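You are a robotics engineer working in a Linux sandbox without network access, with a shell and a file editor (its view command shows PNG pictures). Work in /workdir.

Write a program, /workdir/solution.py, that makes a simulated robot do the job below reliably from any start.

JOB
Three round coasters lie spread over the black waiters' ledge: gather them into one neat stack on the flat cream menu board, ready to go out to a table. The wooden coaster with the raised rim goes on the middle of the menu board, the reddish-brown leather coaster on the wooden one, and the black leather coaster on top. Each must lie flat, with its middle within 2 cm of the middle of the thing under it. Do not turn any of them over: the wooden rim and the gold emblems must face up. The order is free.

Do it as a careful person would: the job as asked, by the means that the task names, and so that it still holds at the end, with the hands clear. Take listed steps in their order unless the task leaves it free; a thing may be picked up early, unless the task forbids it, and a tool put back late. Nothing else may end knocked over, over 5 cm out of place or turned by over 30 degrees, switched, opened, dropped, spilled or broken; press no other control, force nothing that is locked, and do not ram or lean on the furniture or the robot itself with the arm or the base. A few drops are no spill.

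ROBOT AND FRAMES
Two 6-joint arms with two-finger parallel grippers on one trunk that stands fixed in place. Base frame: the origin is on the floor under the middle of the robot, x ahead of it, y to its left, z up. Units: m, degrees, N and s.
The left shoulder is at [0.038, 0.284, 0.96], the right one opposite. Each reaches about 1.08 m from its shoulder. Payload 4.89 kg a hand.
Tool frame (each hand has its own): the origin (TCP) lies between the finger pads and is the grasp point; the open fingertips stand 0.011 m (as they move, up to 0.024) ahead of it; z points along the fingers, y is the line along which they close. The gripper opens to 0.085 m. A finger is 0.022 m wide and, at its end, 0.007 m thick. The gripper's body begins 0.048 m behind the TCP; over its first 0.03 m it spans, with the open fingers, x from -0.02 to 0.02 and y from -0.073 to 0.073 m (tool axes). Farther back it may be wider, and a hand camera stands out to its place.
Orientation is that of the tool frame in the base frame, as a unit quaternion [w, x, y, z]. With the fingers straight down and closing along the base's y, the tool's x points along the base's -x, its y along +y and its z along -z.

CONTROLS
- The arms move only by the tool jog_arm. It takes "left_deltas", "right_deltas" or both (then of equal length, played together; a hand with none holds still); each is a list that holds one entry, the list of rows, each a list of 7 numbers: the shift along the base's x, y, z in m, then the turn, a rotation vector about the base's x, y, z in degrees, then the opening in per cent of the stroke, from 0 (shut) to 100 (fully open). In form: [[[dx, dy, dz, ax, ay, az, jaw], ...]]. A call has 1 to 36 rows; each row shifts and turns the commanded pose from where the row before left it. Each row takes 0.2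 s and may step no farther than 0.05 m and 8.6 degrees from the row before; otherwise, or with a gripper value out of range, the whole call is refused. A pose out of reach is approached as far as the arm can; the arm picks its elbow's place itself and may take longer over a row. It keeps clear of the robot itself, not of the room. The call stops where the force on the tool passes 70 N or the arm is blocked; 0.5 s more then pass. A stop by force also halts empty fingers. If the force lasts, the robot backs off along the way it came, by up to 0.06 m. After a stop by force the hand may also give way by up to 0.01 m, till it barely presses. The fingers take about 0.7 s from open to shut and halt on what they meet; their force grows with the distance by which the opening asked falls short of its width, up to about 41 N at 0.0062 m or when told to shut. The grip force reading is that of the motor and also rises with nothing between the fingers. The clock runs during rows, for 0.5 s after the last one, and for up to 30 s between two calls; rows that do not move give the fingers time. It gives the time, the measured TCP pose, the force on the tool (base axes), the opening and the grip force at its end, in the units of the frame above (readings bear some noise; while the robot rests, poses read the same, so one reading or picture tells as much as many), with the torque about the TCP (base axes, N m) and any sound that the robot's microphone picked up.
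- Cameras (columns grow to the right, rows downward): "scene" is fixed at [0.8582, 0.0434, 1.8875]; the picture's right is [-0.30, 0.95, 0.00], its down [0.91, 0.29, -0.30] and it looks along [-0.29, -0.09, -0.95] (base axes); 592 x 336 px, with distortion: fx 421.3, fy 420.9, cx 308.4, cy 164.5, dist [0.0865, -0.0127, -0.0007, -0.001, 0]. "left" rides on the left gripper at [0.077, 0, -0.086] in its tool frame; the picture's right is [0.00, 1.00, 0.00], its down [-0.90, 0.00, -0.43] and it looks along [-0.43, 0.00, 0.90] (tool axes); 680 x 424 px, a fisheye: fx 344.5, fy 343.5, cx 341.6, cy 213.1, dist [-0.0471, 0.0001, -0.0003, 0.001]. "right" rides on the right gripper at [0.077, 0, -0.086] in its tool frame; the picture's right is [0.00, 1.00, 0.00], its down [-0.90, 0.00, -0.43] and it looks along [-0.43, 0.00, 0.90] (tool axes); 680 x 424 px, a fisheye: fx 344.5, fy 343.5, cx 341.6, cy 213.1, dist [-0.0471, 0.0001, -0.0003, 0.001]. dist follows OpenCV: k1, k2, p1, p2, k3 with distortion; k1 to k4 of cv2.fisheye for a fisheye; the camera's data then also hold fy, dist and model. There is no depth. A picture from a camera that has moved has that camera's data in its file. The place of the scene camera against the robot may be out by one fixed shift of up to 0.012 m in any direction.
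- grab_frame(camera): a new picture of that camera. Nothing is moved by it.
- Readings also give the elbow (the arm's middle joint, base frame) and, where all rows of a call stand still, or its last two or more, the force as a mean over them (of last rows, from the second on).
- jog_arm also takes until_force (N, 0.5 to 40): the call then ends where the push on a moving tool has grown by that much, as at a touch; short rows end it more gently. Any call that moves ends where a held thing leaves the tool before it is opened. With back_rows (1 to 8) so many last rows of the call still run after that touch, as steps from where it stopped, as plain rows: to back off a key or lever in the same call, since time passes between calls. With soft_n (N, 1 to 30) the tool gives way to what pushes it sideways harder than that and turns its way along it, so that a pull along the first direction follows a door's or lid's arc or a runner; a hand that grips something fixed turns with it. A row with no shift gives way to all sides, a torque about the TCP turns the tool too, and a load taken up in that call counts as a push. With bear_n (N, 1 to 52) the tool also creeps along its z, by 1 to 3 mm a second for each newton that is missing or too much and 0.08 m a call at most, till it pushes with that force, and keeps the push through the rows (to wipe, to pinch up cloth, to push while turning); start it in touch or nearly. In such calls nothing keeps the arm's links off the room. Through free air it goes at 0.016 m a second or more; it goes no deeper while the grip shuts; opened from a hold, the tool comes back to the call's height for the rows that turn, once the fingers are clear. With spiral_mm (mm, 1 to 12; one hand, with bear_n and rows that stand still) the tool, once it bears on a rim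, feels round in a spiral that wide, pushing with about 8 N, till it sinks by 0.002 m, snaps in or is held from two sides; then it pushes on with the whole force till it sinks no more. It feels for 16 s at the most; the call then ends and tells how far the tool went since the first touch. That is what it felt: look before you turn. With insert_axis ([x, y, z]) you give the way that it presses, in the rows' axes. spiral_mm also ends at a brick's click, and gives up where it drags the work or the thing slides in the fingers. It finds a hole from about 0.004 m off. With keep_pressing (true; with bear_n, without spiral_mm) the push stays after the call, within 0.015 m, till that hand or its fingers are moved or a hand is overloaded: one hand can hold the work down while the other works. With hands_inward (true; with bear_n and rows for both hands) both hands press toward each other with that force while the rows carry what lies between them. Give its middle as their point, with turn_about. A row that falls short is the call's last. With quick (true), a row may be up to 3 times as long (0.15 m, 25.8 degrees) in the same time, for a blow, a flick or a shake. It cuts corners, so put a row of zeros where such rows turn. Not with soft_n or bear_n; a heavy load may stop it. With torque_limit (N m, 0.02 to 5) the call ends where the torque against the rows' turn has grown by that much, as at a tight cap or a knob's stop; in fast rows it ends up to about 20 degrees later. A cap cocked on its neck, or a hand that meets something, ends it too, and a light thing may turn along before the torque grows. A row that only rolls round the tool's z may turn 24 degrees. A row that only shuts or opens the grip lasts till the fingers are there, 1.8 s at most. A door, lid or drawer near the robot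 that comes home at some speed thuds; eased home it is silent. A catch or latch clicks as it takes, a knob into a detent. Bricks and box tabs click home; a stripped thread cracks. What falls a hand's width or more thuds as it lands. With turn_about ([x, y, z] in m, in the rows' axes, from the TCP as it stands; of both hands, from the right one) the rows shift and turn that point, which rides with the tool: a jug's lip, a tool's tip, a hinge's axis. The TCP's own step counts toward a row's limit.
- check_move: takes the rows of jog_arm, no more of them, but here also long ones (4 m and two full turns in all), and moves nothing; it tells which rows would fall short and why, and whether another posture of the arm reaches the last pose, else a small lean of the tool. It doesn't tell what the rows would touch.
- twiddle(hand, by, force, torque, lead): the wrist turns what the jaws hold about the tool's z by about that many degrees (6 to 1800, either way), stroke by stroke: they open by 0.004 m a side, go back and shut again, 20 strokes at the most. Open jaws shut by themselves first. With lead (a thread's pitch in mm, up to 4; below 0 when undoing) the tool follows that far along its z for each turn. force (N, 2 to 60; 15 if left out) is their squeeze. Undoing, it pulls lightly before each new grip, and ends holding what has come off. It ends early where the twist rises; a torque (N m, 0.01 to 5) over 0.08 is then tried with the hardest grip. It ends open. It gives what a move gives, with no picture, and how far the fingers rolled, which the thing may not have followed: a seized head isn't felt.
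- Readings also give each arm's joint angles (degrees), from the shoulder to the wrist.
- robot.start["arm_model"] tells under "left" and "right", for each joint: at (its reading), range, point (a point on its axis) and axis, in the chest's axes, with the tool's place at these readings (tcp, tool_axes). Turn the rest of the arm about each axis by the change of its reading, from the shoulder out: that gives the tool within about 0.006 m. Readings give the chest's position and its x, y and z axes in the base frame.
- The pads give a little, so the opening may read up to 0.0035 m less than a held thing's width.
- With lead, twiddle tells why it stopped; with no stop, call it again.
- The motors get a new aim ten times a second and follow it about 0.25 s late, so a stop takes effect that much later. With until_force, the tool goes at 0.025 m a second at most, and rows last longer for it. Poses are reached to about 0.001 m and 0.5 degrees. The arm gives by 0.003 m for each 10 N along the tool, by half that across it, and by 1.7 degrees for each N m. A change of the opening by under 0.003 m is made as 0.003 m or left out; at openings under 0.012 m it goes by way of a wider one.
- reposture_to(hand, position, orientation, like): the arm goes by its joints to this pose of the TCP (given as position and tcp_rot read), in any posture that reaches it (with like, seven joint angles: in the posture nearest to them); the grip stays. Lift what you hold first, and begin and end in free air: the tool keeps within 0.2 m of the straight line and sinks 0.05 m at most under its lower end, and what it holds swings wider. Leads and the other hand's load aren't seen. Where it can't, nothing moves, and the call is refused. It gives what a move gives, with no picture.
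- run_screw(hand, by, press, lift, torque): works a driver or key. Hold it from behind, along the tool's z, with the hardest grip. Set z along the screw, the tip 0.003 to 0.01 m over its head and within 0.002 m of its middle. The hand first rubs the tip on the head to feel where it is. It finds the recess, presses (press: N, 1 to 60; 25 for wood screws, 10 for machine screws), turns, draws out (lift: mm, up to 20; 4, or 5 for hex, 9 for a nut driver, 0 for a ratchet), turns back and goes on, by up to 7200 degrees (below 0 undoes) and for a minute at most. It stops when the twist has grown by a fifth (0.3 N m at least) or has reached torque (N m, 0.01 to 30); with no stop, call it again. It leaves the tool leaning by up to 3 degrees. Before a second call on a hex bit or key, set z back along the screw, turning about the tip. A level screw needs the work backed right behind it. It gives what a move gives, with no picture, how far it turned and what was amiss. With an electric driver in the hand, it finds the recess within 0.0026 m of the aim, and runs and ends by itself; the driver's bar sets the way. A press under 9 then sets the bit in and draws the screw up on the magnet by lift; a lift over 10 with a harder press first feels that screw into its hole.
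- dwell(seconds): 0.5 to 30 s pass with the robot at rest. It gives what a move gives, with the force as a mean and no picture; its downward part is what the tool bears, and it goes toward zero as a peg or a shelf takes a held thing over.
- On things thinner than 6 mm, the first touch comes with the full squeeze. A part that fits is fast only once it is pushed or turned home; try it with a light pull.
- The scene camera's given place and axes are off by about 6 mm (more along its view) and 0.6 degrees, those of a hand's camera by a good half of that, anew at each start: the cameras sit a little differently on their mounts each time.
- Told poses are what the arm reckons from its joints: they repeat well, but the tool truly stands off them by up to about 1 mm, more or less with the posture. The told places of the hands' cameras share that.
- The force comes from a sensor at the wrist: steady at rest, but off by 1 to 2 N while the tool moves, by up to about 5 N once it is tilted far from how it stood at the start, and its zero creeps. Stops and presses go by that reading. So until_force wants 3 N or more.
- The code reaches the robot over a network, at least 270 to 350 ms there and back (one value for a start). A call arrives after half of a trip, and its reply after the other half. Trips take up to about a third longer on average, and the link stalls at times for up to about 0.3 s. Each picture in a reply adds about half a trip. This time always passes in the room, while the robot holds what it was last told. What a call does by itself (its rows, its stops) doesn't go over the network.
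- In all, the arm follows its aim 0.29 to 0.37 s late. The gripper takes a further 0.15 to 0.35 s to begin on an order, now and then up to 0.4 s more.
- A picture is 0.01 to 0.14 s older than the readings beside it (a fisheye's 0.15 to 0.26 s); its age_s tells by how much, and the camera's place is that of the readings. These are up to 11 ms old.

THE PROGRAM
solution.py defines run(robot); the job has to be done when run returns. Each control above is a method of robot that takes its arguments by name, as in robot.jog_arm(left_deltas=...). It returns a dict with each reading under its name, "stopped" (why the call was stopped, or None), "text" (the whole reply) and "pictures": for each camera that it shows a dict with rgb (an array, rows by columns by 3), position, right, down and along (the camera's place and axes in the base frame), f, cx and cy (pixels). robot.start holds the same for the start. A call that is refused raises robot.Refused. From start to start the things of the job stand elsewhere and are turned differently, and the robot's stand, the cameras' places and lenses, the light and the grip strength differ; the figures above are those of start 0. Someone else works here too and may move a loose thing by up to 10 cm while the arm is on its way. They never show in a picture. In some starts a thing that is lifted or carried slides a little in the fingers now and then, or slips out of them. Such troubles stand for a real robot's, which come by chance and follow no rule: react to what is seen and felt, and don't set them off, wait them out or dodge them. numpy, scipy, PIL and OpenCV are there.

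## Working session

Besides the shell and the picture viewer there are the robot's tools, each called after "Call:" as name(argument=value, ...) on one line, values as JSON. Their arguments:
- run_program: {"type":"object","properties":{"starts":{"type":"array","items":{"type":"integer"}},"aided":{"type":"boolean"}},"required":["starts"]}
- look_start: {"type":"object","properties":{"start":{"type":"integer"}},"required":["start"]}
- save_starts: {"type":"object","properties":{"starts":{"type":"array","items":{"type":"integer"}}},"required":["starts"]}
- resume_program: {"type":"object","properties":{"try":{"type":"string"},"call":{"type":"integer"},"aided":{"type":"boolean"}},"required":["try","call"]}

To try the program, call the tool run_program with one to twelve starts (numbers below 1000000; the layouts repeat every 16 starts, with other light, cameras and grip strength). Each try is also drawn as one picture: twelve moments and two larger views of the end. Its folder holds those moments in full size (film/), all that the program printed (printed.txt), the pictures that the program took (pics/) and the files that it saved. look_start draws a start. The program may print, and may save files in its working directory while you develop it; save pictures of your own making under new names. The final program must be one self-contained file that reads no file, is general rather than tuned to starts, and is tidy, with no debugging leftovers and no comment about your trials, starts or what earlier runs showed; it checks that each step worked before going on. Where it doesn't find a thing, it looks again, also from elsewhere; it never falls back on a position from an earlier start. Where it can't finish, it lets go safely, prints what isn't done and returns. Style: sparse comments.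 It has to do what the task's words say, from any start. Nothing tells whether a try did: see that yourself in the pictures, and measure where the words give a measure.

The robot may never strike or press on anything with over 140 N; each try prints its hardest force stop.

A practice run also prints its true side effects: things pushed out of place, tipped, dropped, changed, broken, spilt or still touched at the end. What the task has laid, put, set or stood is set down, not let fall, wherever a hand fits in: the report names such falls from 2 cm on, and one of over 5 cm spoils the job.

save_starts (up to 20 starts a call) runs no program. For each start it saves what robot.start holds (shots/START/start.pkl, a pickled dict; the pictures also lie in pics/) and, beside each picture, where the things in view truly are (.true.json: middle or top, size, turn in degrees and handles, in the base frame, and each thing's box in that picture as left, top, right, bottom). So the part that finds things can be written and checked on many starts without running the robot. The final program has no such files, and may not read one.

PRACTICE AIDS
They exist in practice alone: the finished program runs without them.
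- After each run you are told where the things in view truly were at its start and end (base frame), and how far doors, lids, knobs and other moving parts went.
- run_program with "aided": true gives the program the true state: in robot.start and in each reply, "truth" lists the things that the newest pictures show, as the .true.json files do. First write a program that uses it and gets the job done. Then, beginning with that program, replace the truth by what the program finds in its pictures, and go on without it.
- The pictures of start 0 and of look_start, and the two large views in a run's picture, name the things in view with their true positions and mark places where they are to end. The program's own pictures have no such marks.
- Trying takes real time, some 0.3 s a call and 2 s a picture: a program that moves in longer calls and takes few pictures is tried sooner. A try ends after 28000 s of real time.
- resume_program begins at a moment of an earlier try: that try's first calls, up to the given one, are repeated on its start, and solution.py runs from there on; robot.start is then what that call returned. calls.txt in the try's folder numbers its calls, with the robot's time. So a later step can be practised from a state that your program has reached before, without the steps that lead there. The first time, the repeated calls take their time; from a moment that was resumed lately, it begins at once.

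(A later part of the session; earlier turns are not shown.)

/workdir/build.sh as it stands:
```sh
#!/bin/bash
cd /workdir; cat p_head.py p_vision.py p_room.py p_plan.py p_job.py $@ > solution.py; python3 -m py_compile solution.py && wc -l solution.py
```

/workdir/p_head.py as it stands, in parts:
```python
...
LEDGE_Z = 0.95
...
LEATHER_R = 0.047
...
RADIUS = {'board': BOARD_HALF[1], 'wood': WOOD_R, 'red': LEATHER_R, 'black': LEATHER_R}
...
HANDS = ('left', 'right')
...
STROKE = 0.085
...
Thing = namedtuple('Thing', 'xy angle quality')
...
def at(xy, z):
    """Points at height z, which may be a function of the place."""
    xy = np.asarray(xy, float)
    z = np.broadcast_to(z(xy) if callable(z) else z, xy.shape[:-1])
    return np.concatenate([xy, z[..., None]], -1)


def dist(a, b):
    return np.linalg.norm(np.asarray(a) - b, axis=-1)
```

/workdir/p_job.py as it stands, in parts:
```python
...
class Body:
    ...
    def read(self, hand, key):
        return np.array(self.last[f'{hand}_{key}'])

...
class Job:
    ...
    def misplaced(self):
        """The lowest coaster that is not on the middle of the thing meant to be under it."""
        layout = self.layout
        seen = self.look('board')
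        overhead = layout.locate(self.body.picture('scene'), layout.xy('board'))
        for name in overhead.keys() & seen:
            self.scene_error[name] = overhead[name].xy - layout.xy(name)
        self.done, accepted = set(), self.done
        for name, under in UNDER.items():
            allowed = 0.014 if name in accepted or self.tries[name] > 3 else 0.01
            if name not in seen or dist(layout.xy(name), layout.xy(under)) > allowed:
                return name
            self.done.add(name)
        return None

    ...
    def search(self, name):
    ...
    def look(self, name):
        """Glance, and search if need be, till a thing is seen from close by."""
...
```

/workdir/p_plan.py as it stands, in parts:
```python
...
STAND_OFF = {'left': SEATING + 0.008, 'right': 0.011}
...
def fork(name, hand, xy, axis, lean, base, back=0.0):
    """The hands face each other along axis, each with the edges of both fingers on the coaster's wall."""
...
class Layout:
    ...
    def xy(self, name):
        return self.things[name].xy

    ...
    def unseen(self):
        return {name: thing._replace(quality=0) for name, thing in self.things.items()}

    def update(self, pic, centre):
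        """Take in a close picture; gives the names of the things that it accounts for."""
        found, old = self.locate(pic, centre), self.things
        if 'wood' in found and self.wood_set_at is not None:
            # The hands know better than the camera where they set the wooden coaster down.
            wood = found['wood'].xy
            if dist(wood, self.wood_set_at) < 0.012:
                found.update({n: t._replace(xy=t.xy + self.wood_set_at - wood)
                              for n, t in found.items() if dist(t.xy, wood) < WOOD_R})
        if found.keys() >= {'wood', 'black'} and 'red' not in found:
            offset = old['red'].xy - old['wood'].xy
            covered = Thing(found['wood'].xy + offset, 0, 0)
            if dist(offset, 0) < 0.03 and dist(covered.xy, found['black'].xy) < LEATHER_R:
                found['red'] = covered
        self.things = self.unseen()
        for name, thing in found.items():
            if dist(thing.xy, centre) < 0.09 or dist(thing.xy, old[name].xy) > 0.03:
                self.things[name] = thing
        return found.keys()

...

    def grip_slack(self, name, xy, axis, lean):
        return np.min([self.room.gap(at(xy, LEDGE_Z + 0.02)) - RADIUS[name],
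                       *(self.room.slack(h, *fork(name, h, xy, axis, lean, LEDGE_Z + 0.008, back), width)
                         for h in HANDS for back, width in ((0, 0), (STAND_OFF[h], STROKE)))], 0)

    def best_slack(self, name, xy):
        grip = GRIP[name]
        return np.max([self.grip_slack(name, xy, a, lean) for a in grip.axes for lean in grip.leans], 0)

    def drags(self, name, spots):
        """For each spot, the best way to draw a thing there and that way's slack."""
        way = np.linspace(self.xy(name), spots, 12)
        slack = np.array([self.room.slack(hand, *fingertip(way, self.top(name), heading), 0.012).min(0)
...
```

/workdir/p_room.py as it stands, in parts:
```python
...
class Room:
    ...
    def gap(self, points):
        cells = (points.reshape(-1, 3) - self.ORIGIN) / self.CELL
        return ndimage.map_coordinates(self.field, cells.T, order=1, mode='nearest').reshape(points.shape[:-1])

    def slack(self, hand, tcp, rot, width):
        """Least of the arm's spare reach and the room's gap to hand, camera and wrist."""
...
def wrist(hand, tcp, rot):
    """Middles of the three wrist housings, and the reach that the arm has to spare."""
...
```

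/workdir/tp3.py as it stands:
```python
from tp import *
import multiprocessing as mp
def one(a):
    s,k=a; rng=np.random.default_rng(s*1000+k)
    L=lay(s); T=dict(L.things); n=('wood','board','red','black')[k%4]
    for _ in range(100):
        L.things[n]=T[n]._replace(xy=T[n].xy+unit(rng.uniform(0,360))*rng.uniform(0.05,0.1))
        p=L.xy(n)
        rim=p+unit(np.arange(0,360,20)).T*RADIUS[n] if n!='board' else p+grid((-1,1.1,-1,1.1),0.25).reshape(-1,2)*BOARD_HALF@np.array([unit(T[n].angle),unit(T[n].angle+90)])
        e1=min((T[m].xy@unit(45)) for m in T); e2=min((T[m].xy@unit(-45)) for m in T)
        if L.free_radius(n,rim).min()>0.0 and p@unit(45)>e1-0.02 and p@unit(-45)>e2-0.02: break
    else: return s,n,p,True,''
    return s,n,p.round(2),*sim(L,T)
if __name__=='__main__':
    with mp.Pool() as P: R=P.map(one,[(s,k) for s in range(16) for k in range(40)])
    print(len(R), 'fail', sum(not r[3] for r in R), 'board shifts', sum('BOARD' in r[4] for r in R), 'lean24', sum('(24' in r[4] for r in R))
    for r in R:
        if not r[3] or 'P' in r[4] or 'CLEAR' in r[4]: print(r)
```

```bash
cd /workdir && cp solution.py v/keep.py && cat > solution.py <<'EOF'
import numpy as np
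def run(robot):
    s=robot.start
    print({k:v for k,v in s.items() if k in('left_position','right_position','left_joint angles','right_joint angles','left_elbow','right_elbow')})
    d=np.array([-0.643,-0.766,0])*0.0019
    rows=[[*map(float,d),0,0,0,21.2]]*7+[[0,0,0,0,0,0,21.2]]
    print(robot.check_move(left_deltas=[rows])['text'])
    r=robot.jog_arm(left_deltas=[rows],until_force=20)
    print(r['text'])
    r=robot.jog_arm(left_deltas=[rows[4:]],until_force=20)
    print(r['text'])
EOF
```

```text
(no output)
```

Call:
resume_program(try="025_start89", call=141)

```text
start 89: the program ran to its end; ended at 330 s after 3 calls; force stops 0; side effects: none; picture: runs/026_start89/film.png
truly, at the start (base frame, m): wooden coaster middle [0.846, -0.204, 0.958], turned -35.0 degrees; menu board middle [0.7, 0.081, 0.952], turned -31.0 degrees; coaster middle [0.482, 0.132, 0.952], turned 163.0 degrees; coaster middle [0.658, 0.348, 0.952], turned -47.0 degrees; steel straw middle [0.945, -0.04, 1.047], turned -18.0 degrees; steel straw middle [0.958, -0.019, 1.035], turned -50.0 degrees
truly, at the end (base frame, m): wooden coaster middle [0.606, 0.094, 0.962], turned -41.0 degrees; menu board middle [0.606, 0.095, 0.952], turned -32.0 degrees; coaster middle [0.61, 0.095, 0.973], turned 163.0 degrees; coaster middle [0.611, 0.31, 0.952], turned -46.0 degrees; sake bottle middle [0.955, 0.53, 1.062], turned -45.0 degrees; steel straw middle [0.965, 0.06, 1.059], turned -46.0 degrees; steel straw middle [0.953, 0.044, 1.051], turned -42.0 degrees
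{'left_position': [0.6532, 0.3613, 0.9745], 'left_joint angles': [-7.6, 16.5, 0.0, 95.9, 111.8, 89.5, -137.8], 'left_elbow': [0.181, 0.429, 1.3671], 'right_position': [0.5764, 0.2708, 0.9725], 'right_joint angles': [44.2, 56.9, 0.0, 30.1, 88.1, 89.9, -5.8], 'right_elbow': [0.3101, -0.1669, 1.1918]}
every row is in reach
time_s: 327.7
left_position: [0.6479, 0.3553, 0.9746]
left_tcp_rot: [0.003, 0.907, 0.421, -0.007]
left_force: [-0.5, -1.0, 0.7]
left_torque: [0.15, -0.1, 0.0]
left_opening: 0.0185
left_grasp_force: 0.1
left_joint angles: [-7.0, 15.9, 0.0, 96.7, 112.0, 89.5, -137.3]
left_elbow: [0.1771, 0.4269, 1.3689]
right_position: [0.5765, 0.2708, 0.9726]
right_tcp_rot: [0.009, -0.423, 0.906, 0.004]
right_force: [0.3, -0.4, 0.3]
right_torque: [0.06, 0.04, 0.0]
right_opening: 0.0445
right_grasp_force: 0.0
right_joint angles: [44.2, 56.9, 0.0, 30.1, 88.1, 89.8, -5.8]
right_elbow: [0.3101, -0.1669, 1.1918]
left joints allow a turn about the tool's z of: [30.0, -310.0]
chest position: [-0.0001, -0.0, 0.9601]
chest axes: [[1.0, 0.0, 0.0], [0.0, 1.0, 0.0], [0.0, 0.0, 1.0]]
time_s: 329.4
left_position: [0.6479, 0.3553, 0.9746]
left_tcp_rot: [0.003, 0.907, 0.421, -0.007]
left_force: [-0.6, -1.0, 0.7]
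left_torque: [0.14, -0.12, -0.01]
left_opening: 0.0185
left_grasp_force: 0.0
left_joint angles: [-7.0, 15.9, 0.0, 96.7, 112.0, 89.5, -137.3]
left_elbow: [0.1771, 0.4269, 1.3689]
right_position: [0.5765, 0.2708, 0.9726]
right_tcp_rot: [0.009, -0.423, 0.906, 0.004]
right_force: [0.4, -0.5, 0.4]
right_torque: [0.07, 0.05, 0.0]
right_opening: 0.0445
right_grasp_force: 0.1
right_joint angles: [44.2, 56.9, 0.0, 30.1, 88.1, 89.8, -5.8]
right_elbow: [0.3101, -0.1669, 1.1918]
left joints allow a turn about the tool's z of: [30.0, -310.0]
chest position: [-0.0001, -0.0, 0.9601]
chest axes: [[1.0, 0.0, 0.0], [0.0, 1.0, 0.0], [0.0, 0.0, 1.0]]
```

```bash
cd /workdir && ./build.sh p_debug.py && cat > tg.py <<'EOF'
from tw import *
import re
def segs(hand,tcp,rot):
    H,_=wrist(hand,tcp,rot)
    return H
rows=[]
for f in sorted(glob.glob('runs/02[0-5]_*/trace.txt')):
    L=open(f).read().split('\n')
    for i,l in enumerate(L):
        m=re.search(r'PLAN (\w+) at \[(.*?)\] Carry\(lean=(\d+), first_axis=np.int64\((-?\d+)\), last_axis=np.int64\((-?\d+)',l)
        if not m: continue
        name=m[1]; xy=np.array(eval(m[2])); lean=int(m[3]); ax=int(m[4])
        P={h:fork(name,h,xy,ax,lean,LEDGE_Z) for h in HANDS}
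        A,B=(segs(h,*P[h]) for h in HANDS)
        D=dist(A[:,None],B)
        rows.append((round(D.min(),3),np.unravel_index(D.argmin(),D.shape),D[0,0].round(3),f[5:-10],name,xy.round(3),ax))
rows.sort(key=lambda r:r[0])
for r in rows[:14]: print(r[0],tuple(map(int,r[1])),*r[2:])
print([ (r[0],tuple(map(int,r[1]))) for r in rows if 'start89' in r[3]])
EOF
python3 tg.py
```

```text
1114 solution.py
0.084 (1, 0) 0.119 025_start89 black [0.607 0.299] -130
0.101 (1, 0) 0.119 020_start54 black [0.765 0.188] -130
0.101 (1, 0) 0.119 022_start70 black [0.764 0.187] -130
0.101 (1, 0) 0.119 025_start86 black [0.763 0.188] -130
0.102 (1, 0) 0.119 020_start53 red [0.744 0.179] -130
0.102 (1, 0) 0.119 023_start74 red [0.578 0.19 ] -130
0.102 (1, 0) 0.119 024_start74 red [0.578 0.191] -130
0.102 (1, 0) 0.119 025_start85 red [0.748 0.177] -130
0.105 (1, 0) 0.119 021_start61 black [0.706 0.159] -130
0.105 (1, 0) 0.119 023_start77 black [0.69  0.164] -130
0.105 (1, 0) 0.119 025_start89 black [0.586 0.268] -120
0.105 (1, 0) 0.119 025_start93 black [0.699 0.162] -130
0.106 (1, 0) 0.119 021_start63 black [0.611 0.164] -130
0.106 (1, 0) 0.119 023_start67 black [0.584 0.167] -130
[(np.float64(0.084), (1, 0)), (np.float64(0.105), (1, 0)), (np.float64(0.119), (0, 0)), (np.float64(0.266), (0, 1)), (np.float64(0.268), (0, 0))]
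```

View /workdir/runs/026_start89/film.png

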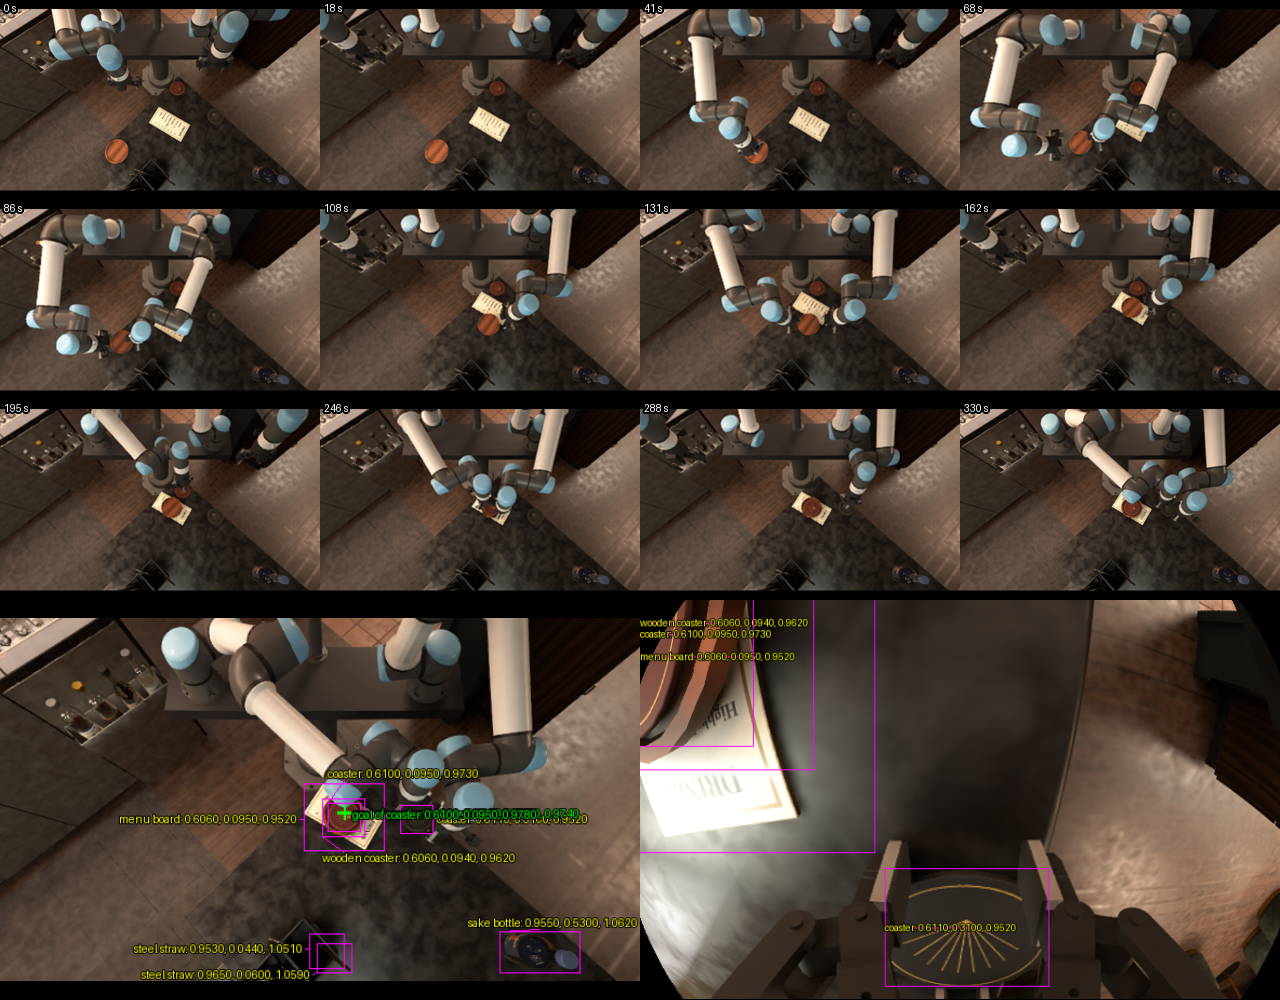

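```bash
cd /workdir && python3 - <<'EOF'
s=open('p_plan.py').read()
old=s[s.index("    def grip_slack("):s.index("    def best_slack(")]
new='''    def grip_slack(self, name, xy, axis, lean):
        """Least room to spare in a two-handed grip: to the room, in reach and between the wrists."""
        def pose(hand, back=0.0):
            return fork(name, hand, xy, axis, lean, LEDGE_Z + 0.008, back)

        left, right = (wrist(hand, *pose(hand))[0] for hand in HANDS)
        return np.min([3 * (dist(left[:, None], right).min((0, 1)) - 0.096),
                       self.room.gap(at(xy, LEDGE_Z + 0.02)) - RADIUS[name],
                       *(self.room.slack(h, *pose(h, back), width)
                         for h in HANDS for back, width in ((0, 0), (STAND_OFF[h], STROKE)))], 0)

'''
s=s.replace(old,new)
old=s[s.index("        if found.keys() >= {'wood', 'black'}"):s.index("        self.things = self.unseen()\n")]
new='''        if 'black' in found and 'red' not in found:
            offset = old['red'].xy - old['wood'].xy
            covered = Thing(found.get('wood', old['wood']).xy + offset, 0, 0)
            if dist(offset, 0) < 0.03 and dist(covered.xy, found['black'].xy) < LEATHER_R:
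                found['red'] = covered
'''
s=s.replace(old,new)
open('p_plan.py','w').write(s)
s=open('p_job.py').read()
s=s.replace("""            if name not in seen or dist(layout.xy(name), layout.xy(under)) > allowed:
""","""            if name not in seen and dist(layout.xy(name), layout.xy(under)) < 0.03:
                seen |= self.look(name)
            if dist(layout.xy(name), layout.xy(under)) > allowed:
""")
open('p_job.py','w').write(s)
EOF
sed -i 's/        return found.keys()/        return set(found)/' p_plan.py; cat tp.py; time python3 tp.py | tail -30; (timeout 560 python3 tp3.py > v/tp3.txt 2>&1 &)
```

```text
exec(''.join(open(f'p_{p}.py').read() for p in ('head','vision','room','plan')))
import pickle,time,sys
rooms=pickle.load(open('v/rooms.pkl','rb'))
def lay(s):
    P,t=rooms[s]; L=Layout({}, Room(P))
    for n,x in zip(('wood','board','red','black'),t): L.things[n]=Thing(np.array(x['centre'][:2]),x['yaw']+90,1)
    L.mark_ledge()
    return L
def sim(L, T=None):
    out=[]; ok=True
    T=T or dict(L.things)
    e1=min(T[m].xy@unit(45)-RADIUS[m] for m in T)-0.02; e2=min(T[m].xy@unit(-45)-RADIUS[m] for m in T)-0.02
    d=L.board_shift()
    if d: out.append(f'BOARD{(d.spot-L.xy("board")).round(3)}'); L.put('board', d.spot)
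    for n in UNDER:
        c=0.006
        for k in range(9):
            p=L.plan(n, L.xy(UNDER[n]), c); m=n
            if isinstance(p, Carry): break
            if p is None:
                p=L.clearing(n); m='black' if n=='red' else 'red'
                if p is None: break
                m=[o for o in LEATHER if o!=n and L.base(o)==LEDGE_Z][-1]; out.append('CLEAR')
            if L.on_ledge(p.spot)<SURE:
                q=L.beyond(p.spot)
                if q@unit(45)>e1 and q@unit(-45)>e2: L.ledge.add_points([q]); out.append('P+')
                else: L.voids.append(q); out.append('P-')
                continue
            out.append(f'{m[0]}>{p.hand[0]}{p.heading} {dist(p.spot,L.xy(m)):.2f}'); L.put(m,p.spot+rng.normal(0,0.003,2)); c+=0.015
        if not isinstance(p, Carry): out.append(n+' NONE'); ok=False
        else:
            led=min(L.on_ledge(L.xy(n)+u*unit(p.first_axis)) for u,_ in FOOTPRINT)
            out.append(f'{n[0]}{tuple(map(int,p))}'+(f'L{led*1000:.0f}' if n!='wood' else ''))
        L.put(n, L.xy(UNDER[n])); L.things[n]=L.things[n]._replace(quality=1+(n=='black'))
    return ok, ' '.join(out)
rng=np.random.default_rng(0)
if __name__=='__main__':
  for s in range(16):
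    t0=time.time(); print(s, sim(lay(s))[1], f'{time.time()-t0:.1f}s')
0 w(15, -60, -60) r>r20 0.03 r(1, -120, -120)L23 b>r20 0.06 b(1, -90, -90)L29 1.3s
1 w>r20 0.09 w(15, -80, -80) r>r20 0.06 r(1, -70, -80)L25 b>r20 0.06 b(1, -90, -90)L27 1.7s
2 w>r20 0.07 w(15, -80, -80) r>r20 0.14 r(1, -130, -130)L19 b>r20 0.07 b(1, -80, -80)L23 1.6s
3 w>r20 0.03 w(15, -70, -70) r>r20 0.05 r(1, -120, -120)L22 b>r20 0.05 b(1, -80, -80)L17 1.4s
4 w>r20 0.12 w(15, -80, -100) r>r20 0.08 r(1, -100, -100)L30 b>r20 0.09 b(1, -110, -100)L28 1.8s
5 w(15, -80, -80) r(1, -120, -120)L50 b>l-20 0.13 b(1, -120, -120)L49 0.9s
6 w(15, -70, -70) r(1, -120, -120)L-9 b>l-20 0.05 b(1, -130, -130)L-5 0.9s
7 w>r20 0.08 w(15, -90, -110) r>r20 0.04 r(1, -110, -110)L29 b>l-20 0.07 b(1, -110, -110)L23 2.2s
8 w>r20 0.07 w(15, -60, -80) r>r20 0.04 r(1, -100, -100)L28 b>l-20 0.10 b(1, -90, -90)L27 1.8s
9 w>r20 0.03 w(15, -70, -70) r>r20 0.03 r(1, -90, -90)L24 b>l-20 0.09 b(1, -90, -90)L36 1.9s
10 w>r20 0.03 w(15, -60, -60) r>r20 0.06 r(1, -70, -70)L21 b>r20 0.06 b(1, -70, -70)L25 1.3s
11 w>r20 0.02 w(15, -50, -50) r>r20 0.01 r(1, -130, -130)L-3 b>r20 0.07 b(1, -60, -60)L32 1.3s
12 w>r20 0.09 w(15, -70, -80) r(1, -90, -90)L26 b>l-20 0.11 b(1, -90, -90)L25 1.6s
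13 w>r20 0.08 w(15, -70, -70) r(1, -120, -120)L-5 b>r20 0.05 b(1, -90, -90)L25 1.6s
14 w>r20 0.11 w(15, -70, -70) r(1, -130, -130)L26 b>l-20 0.14 b(1, -100, -100)L29 1.7s
15 w(15, -70, -70) r>r20 0.04 r(1, -120, -120)L22 b>l-20 0.30 b(1, -130, -130)L10 1.3s
real	0m24.669s
user	0m24.673s
sys	0m0.182s
```

```bash
cd /workdir; cat v/tp3.txt; cat build.sh; wc -l p_*.py; ls
```

```text
#!/bin/bash
cd /workdir; cat p_head.py p_vision.py p_room.py p_plan.py p_job.py $@ > solution.py; python3 -m py_compile solution.py && wc -l solution.py
   52 p_debug.py
   63 p_fault.py
   59 p_head.py
  393 p_job.py
  268 p_plan.py
  128 p_room.py
  222 p_vision.py
 1185 total
__pycache__
build.sh
chk.py
e1.py
e10.py
e11.py
e12.py
e13.py
e14.py
e2.py
e3.py
e4.py
e5.py
e6.py
e7.py
e8.py
e9.py
fb.sh
lib.py
mont.py
old
p_debug.py
p_fault.py
p_head.py
p_job.py
p_plan.py
p_room.py
p_vision.py
pics
pv.py
runs
shots
solution.py
st.py
start0
t_reach.py
tb.py
tb2.py
tb3.py
tg.py
tl.py
tp.py
tp2.py
tp3.py
tr.py
ts.py
tv.py
tv2.py
tw.py
tw2.py
tw3.py
tw4.py
tw5.py
tw6.py
v
vis.py
```

```bash
cd /workdir; cat p_head.py p_vision.py
```

```text
"""Stack three coasters on the menu board.

All three are wider than the jaws, so each is carried between the two hands. One that
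lies out of their reach, or too near something else, is first drawn clear with a fingertip.
"""
from collections import Counter, namedtuple

import cv2
import numpy as np
from scipy import ndimage
from scipy.spatial import ConvexHull
from scipy.spatial.transform import Rotation

LEDGE_Z = 0.95
THIN = 0.004
WOOD_H = 0.017
WOOD_R = 0.061
LEATHER_R = 0.047
RING_R = 0.041
BOARD_HALF = np.array([0.105, 0.055])
AREA = (0.32, 1.04, -0.46, 0.54)

RADIUS = {'board': BOARD_HALF[1], 'wood': WOOD_R, 'red': LEATHER_R, 'black': LEATHER_R}
HEIGHT = {'board': THIN, 'wood': WOOD_H, 'red': THIN, 'black': THIN}
UNDER = {'wood': 'board', 'red': 'wood', 'black': 'red'}
LEATHER = ('red', 'black')
LABEL = {'board': 'menu board', 'wood': 'wooden coaster',
         'red': 'reddish-brown coaster', 'black': 'black coaster'}

HANDS = ('left', 'right')
ARM_ROOT = {'left': np.array([0.06, 0.42, 0.96]), 'right': np.array([0.06, -0.42, 0.96])}
PARK = {'left': np.array([0.45, 0.45, 1.22]), 'right': np.array([0.45, -0.45, 1.22])}
UP = np.array([0.0, 0.0, 1.0])
STROKE = 0.085
ROOMY = 0.03
CAMERA = np.array([0.077, 0.0, -0.086])

Thing = namedtuple('Thing', 'xy angle quality')


def unit(deg):
    return np.array([np.cos(np.radians(deg)), np.sin(np.radians(deg))])


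def bearing(v):
    return float(np.degrees(np.arctan2(v[1], v[0])))


def at(xy, z):
    """Points at height z, which may be a function of the place."""
    xy = np.asarray(xy, float)
    z = np.broadcast_to(z(xy) if callable(z) else z, xy.shape[:-1])
    return np.concatenate([xy, z[..., None]], -1)


def dist(a, b):
    return np.linalg.norm(np.asarray(a) - b, axis=-1)


# ---------------------------------------------------------------- pictures

def project(pic, points):
    """Pixel places of base-frame points, and whether the picture shows them."""
    d = points - np.asarray(pic['position'])
    x, y, z = (d @ np.asarray(pic[k]) for k in ('right', 'down', 'along'))
    k = pic['dist']
    if pic['model'] == 'fisheye':
        r = np.hypot(x, y) + 1e-12
        t = np.arctan2(r, z)
        t2 = t * t
        s = t * (1 + t2 * (k[0] + t2 * (k[1] + t2 * (k[2] + t2 * k[3])))) / r
        a, b = x * s, y * s
        fingers = (np.abs(a) > 0.29) & (b > 0.13 + 0.7 * np.maximum(np.abs(a) - 0.45, 0))
        ok = (t < 1.0) & (b < 0.54) & ~fingers
    else:
        x, y = x / np.maximum(z, 1e-6), y / np.maximum(z, 1e-6)
        r2 = x * x + y * y
        s = 1 + r2 * (k[0] + r2 * (k[1] + r2 * k[4]))
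        a = x * s + 2 * k[2] * x * y + k[3] * (r2 + 2 * x * x)
        b = y * s + k[2] * (r2 + 2 * y * y) + 2 * k[3] * x * y
        ok = (z > 0) & (r2 < 1.5)
    u, v = pic['cx'] + pic['f'] * a, pic['cy'] + pic['fy'] * b
    h, w = pic['rgb'].shape[:2]
    ok &= (u >= 0) & (u <= w - 1) & (v >= 0) & (v <= h - 1)
    return u.astype(np.float32), v.astype(np.float32), ok


def sample(pic, points, image=None):
    u, v, ok = project(pic, points)
    image = pic['rgb'].astype(np.float32) if image is None else image
    return cv2.remap(image, u, v, cv2.INTER_LINEAR, borderMode=cv2.BORDER_REPLICATE), ok


def grid(area, step):
    xs, ys = np.arange(area[0], area[1], step), np.arange(area[2], area[3], step)
    return np.stack(np.meshgrid(xs, ys, indexing='ij'), -1)


def brightness(rgb):
    return np.log(rgb[..., 1] + 12)


def redness(rgb):
    return (rgb[..., 0] - rgb[..., 1]) / (rgb[..., 0] + rgb[..., 1] + 60)


def pixel_size(pic, xy):
    return dist(at(xy, LEDGE_Z), pic['position']) / pic['f']


def peaks(score, count, floor):
    tops = np.argwhere((score == ndimage.maximum_filter(score, 9)) & (score > floor))
    return [tuple(i) for i in sorted(tops, key=lambda i: -score[tuple(i)])[:count]]


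def band_mean(image, seen, band):
    """Mean of the image under a kernel's band, over the part that is in view."""
    band = band.astype(np.float32) / band.sum()
    seen = seen.astype(np.float32)
    total, share = (cv2.filter2D(a, -1, band, borderType=cv2.BORDER_CONSTANT)
                    for a in (image * seen, seen))
    return total / np.maximum(share, 0.45)


def fit_outline(pic, outline, response, params):
    """Move an outline onto the picture's edges; gives its parameters and their support.

    outline(params) gives points, outward normals and how each point moves along
    its normal with each parameter; response(rgb, n) rates profiles across it.
    """
    params = np.array(params, float)
    px = pixel_size(pic, params[:2])
    step = 0.0005
    gap = int(round(np.clip(1.7 * px, 0.0025, 0.0045) / step))
    for reach in (0.008, 0.004, 0.004):
        points, normals, moves = outline(params)
        n = int(reach / step)
        offsets = np.arange(-n - gap, n + gap + 1) * step
        rgb, ok = sample(pic, points[:, None] + offsets[:, None] * at(normals, 0)[:, None])
        rating = response(cv2.blur(rgb, (3, 1)), gap)
        seen = ok.all(1)
        usable = seen & (rating.max(1) > 1)
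        if usable.sum() < 12:
            return params, 0.0, 0.0
        shift = offsets[gap + rating.argmax(1)]
        weight = usable.astype(float)
        tolerance = max(0.0012, 0.6 * px)
        for scale in (4, 3, 2, 1.5, 1, 1):
            normal = moves.T @ (moves * weight[:, None]) + 0.05 * np.diag((moves**2).mean(0))
            change = np.linalg.solve(normal, moves.T @ (shift * weight))
            error = shift - moves @ change
            weight = usable / (1 + (error / (scale * tolerance))**2)**2
        params += change
    support = usable & (np.abs(error) < 1.5 * tolerance)
    return params, support.sum() / seen.sum(), support.mean()


def circle_outline(pic, z, radius, wall=0.0):
    """A disc's top edge, or its bottom edge where the wall faces the camera."""
    normals = unit(np.arange(0, 360, 3)).T

    def outline(p):
        rim = p[:2] + normals * (radius + p[2])
        facing = ((pic['position'][:2] - rim) * normals).sum(1) > 0
        return at(rim, z) - np.outer(wall * facing, UP), normals, np.c_[normals, np.ones(len(normals))]
    return outline


def board_outline(p):
    long, short = unit(np.degrees(p[2])), unit(np.degrees(p[2]) + 90)
    rim, normals = [], []
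    for along, across, (a, b) in ((long, short, BOARD_HALF), (short, long, BOARD_HALF[::-1])):
        for side in (-1, 1):
            for t in np.arange(-a + 0.005, a - 0.004, 0.005):
                rim.append(along * t + across * side * b * (1 + p[3]))
                normals.append(across * side)
    rim, normals = np.array(rim), np.array(normals)
    turn = rim[:, 0] * normals[:, 1] - rim[:, 1] * normals[:, 0]
    return at(p[:2] + rim, LEDGE_Z + THIN), normals, np.c_[normals, turn, (rim * normals).sum(1)]


def colour_at(pic, xy, z, inner, outer):
    points = xy + unit(np.arange(0, 360, 5)).T[:, None] * np.linspace(inner, outer, 6)[:, None]
    rgb, ok = sample(pic, at(points, z))
    return np.median(rgb[ok], 0) if ok.any() else np.zeros(3)


def radii(step):
    return dist(grid((-0.08, 0.0801) * 2, step), 0)


def find_board(pic, area):
    step = 0.004
    xy = grid(area, step)
    rgb, seen = sample(pic, at(xy, LEDGE_Z + THIN))
    pale = np.clip((rgb.min(2) - 60) / 100, 0, 1)
    offsets = grid((-0.136, 0.1361) * 2, step)
    angles = np.arange(0, 180, 5)
    scores = []
    for angle in angles:
        out = (np.abs(offsets @ np.c_[unit(angle), unit(angle + 90)]) - BOARD_HALF).max(-1)
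        scores.append(band_mean(pale, seen, (out < 0) & (out > -0.014))
                      - band_mean(pale, seen, (out > 0) & (out < 0.014)))
    scores = np.array(scores)

    def edge(rgb, n):
        level = np.log(rgb.min(2) + 12)
        return (level[:, :-2 * n] - level[:, 2 * n:]) / 0.2 * (rgb.min(2)[:, :-2 * n] > 100)

    def bordered(p):
        """Share of the outline that has the printed border just inside it."""
        points, normals, _ = board_outline(p)
        rgb, ok = sample(pic, points[:, None] - np.linspace(0.002, 0.012, 11)[:, None] * at(normals, 0)[:, None])
        level = rgb.min(2)
        beside = np.minimum(level[:, :3].max(1), level[:, 8:].max(1))
        return np.mean(ok.all(1) & (beside > 100) & (level[:, 3:7].min(1) < 0.97 * beside))

    found = []
    for i in peaks(scores.max(0), 4, 0.15):
        start = (*xy[i], np.radians(angles[scores[:, i[0], i[1]].argmax()]), 0)
        p, fraction, share = fit_outline(pic, board_outline, edge, start)
        if fraction > 0.6 and share > 0.5 and abs(p[3]) < 0.07 and bordered(p) > 0.2:
            found.append(Thing(p[:2], np.degrees(p[2]), share))
    return max(found, key=lambda t: t.quality, default=None)


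def find_wood(pic, area, z):
    step = 0.002
    xy = grid(area, step)
    rgb, seen = sample(pic, at(xy, z))
    red, r = redness(rgb), radii(step)
    score = (band_mean(red, seen, (r > 0.05) & (r < 0.06))
             - band_mean(red, seen, (r > 0.064) & (r < 0.074)))
    outline = circle_outline(pic, z, WOOD_R - 0.0005, WOOD_H)

    def fit(centre, cap, contrast):
        # Glare pales the rim's top; with the colour capped, its darker inner wall makes no edge.
        def edge(rgb, n):
            level = np.minimum(redness(rgb), cap)
            return (level[:, :-2 * n] - level[:, 2 * n:]) / contrast
        rough = fit_outline(pic, outline, edge, (*centre, 0))[0]
        return fit_outline(pic, outline, edge, (*rough[:2], 0))

    found = []
    for i in peaks(score, 4, 0.03):
        tone = redness(colour_at(pic, xy[i], z, 0.051, 0.057))
        for cap, contrast in ((max(0.09, 0.9 * tone), 0.03), (max(0.07, 0.65 * tone), 0.02)):
            p, fraction, share = fit(xy[i], cap, contrast)
            rim, around = (redness(colour_at(pic, p[:2], z, r, r + 0.006)) for r in (0.052, 0.072))
            if fraction > 0.45 and share > 0.35 and -0.0055 < p[2] < 0.008 and rim > max(0.08, around + 0.03):
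                found.append(Thing(p[:2], 0, share - 20 * abs(p[2])))
    return max(found, key=lambda t: t.quality, default=None)


def find_rings(pic, area, z):
    """Leather coasters, known by their gold rings, as (colour, thing)."""
    step = 0.002
    xy = grid(area, step)
    rgb, seen = sample(pic, at(xy, z), cv2.GaussianBlur(pic['rgb'].astype(np.float32), (0, 0), 0.6))
    thin = cv2.morphologyEx(brightness(rgb), cv2.MORPH_TOPHAT, np.ones((4, 4), np.uint8))
    thin, r = np.minimum(thin, 0.3), radii(step)
    sizes = (-0.003, -0.001, 0.001, 0.003)
    scores = np.array([band_mean(thin, seen, np.abs(r - RING_R - s) < 0.0013)
                       - band_mean(thin, seen, np.abs(np.abs(r - RING_R - s) - 0.0045) < 0.0011)
                       for s in sizes])

    def ridge(rgb, n):
        level = brightness(rgb)
        return (level[:, n:-n] - np.maximum(level[:, :-2 * n], level[:, 2 * n:])) / 0.06

    found = []
    for i in peaks(scores.max(0), 6, 0.02):
        start = (*xy[i], sizes[scores[:, i[0], i[1]].argmax()])
        p, fraction, share = fit_outline(pic, circle_outline(pic, z, RING_R), ridge, start)
        face = colour_at(pic, p[:2], z, 0.02, 0.036)
        if fraction > 0.72 and share > 0.4 and abs(p[2]) < 0.0055:
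            if all(dist(p[:2], t.xy) > 0.004 for _, t in found):
                found.append(('red' if redness(face) > 0.11 else 'black', Thing(p[:2], 0, share)))
    return found
```

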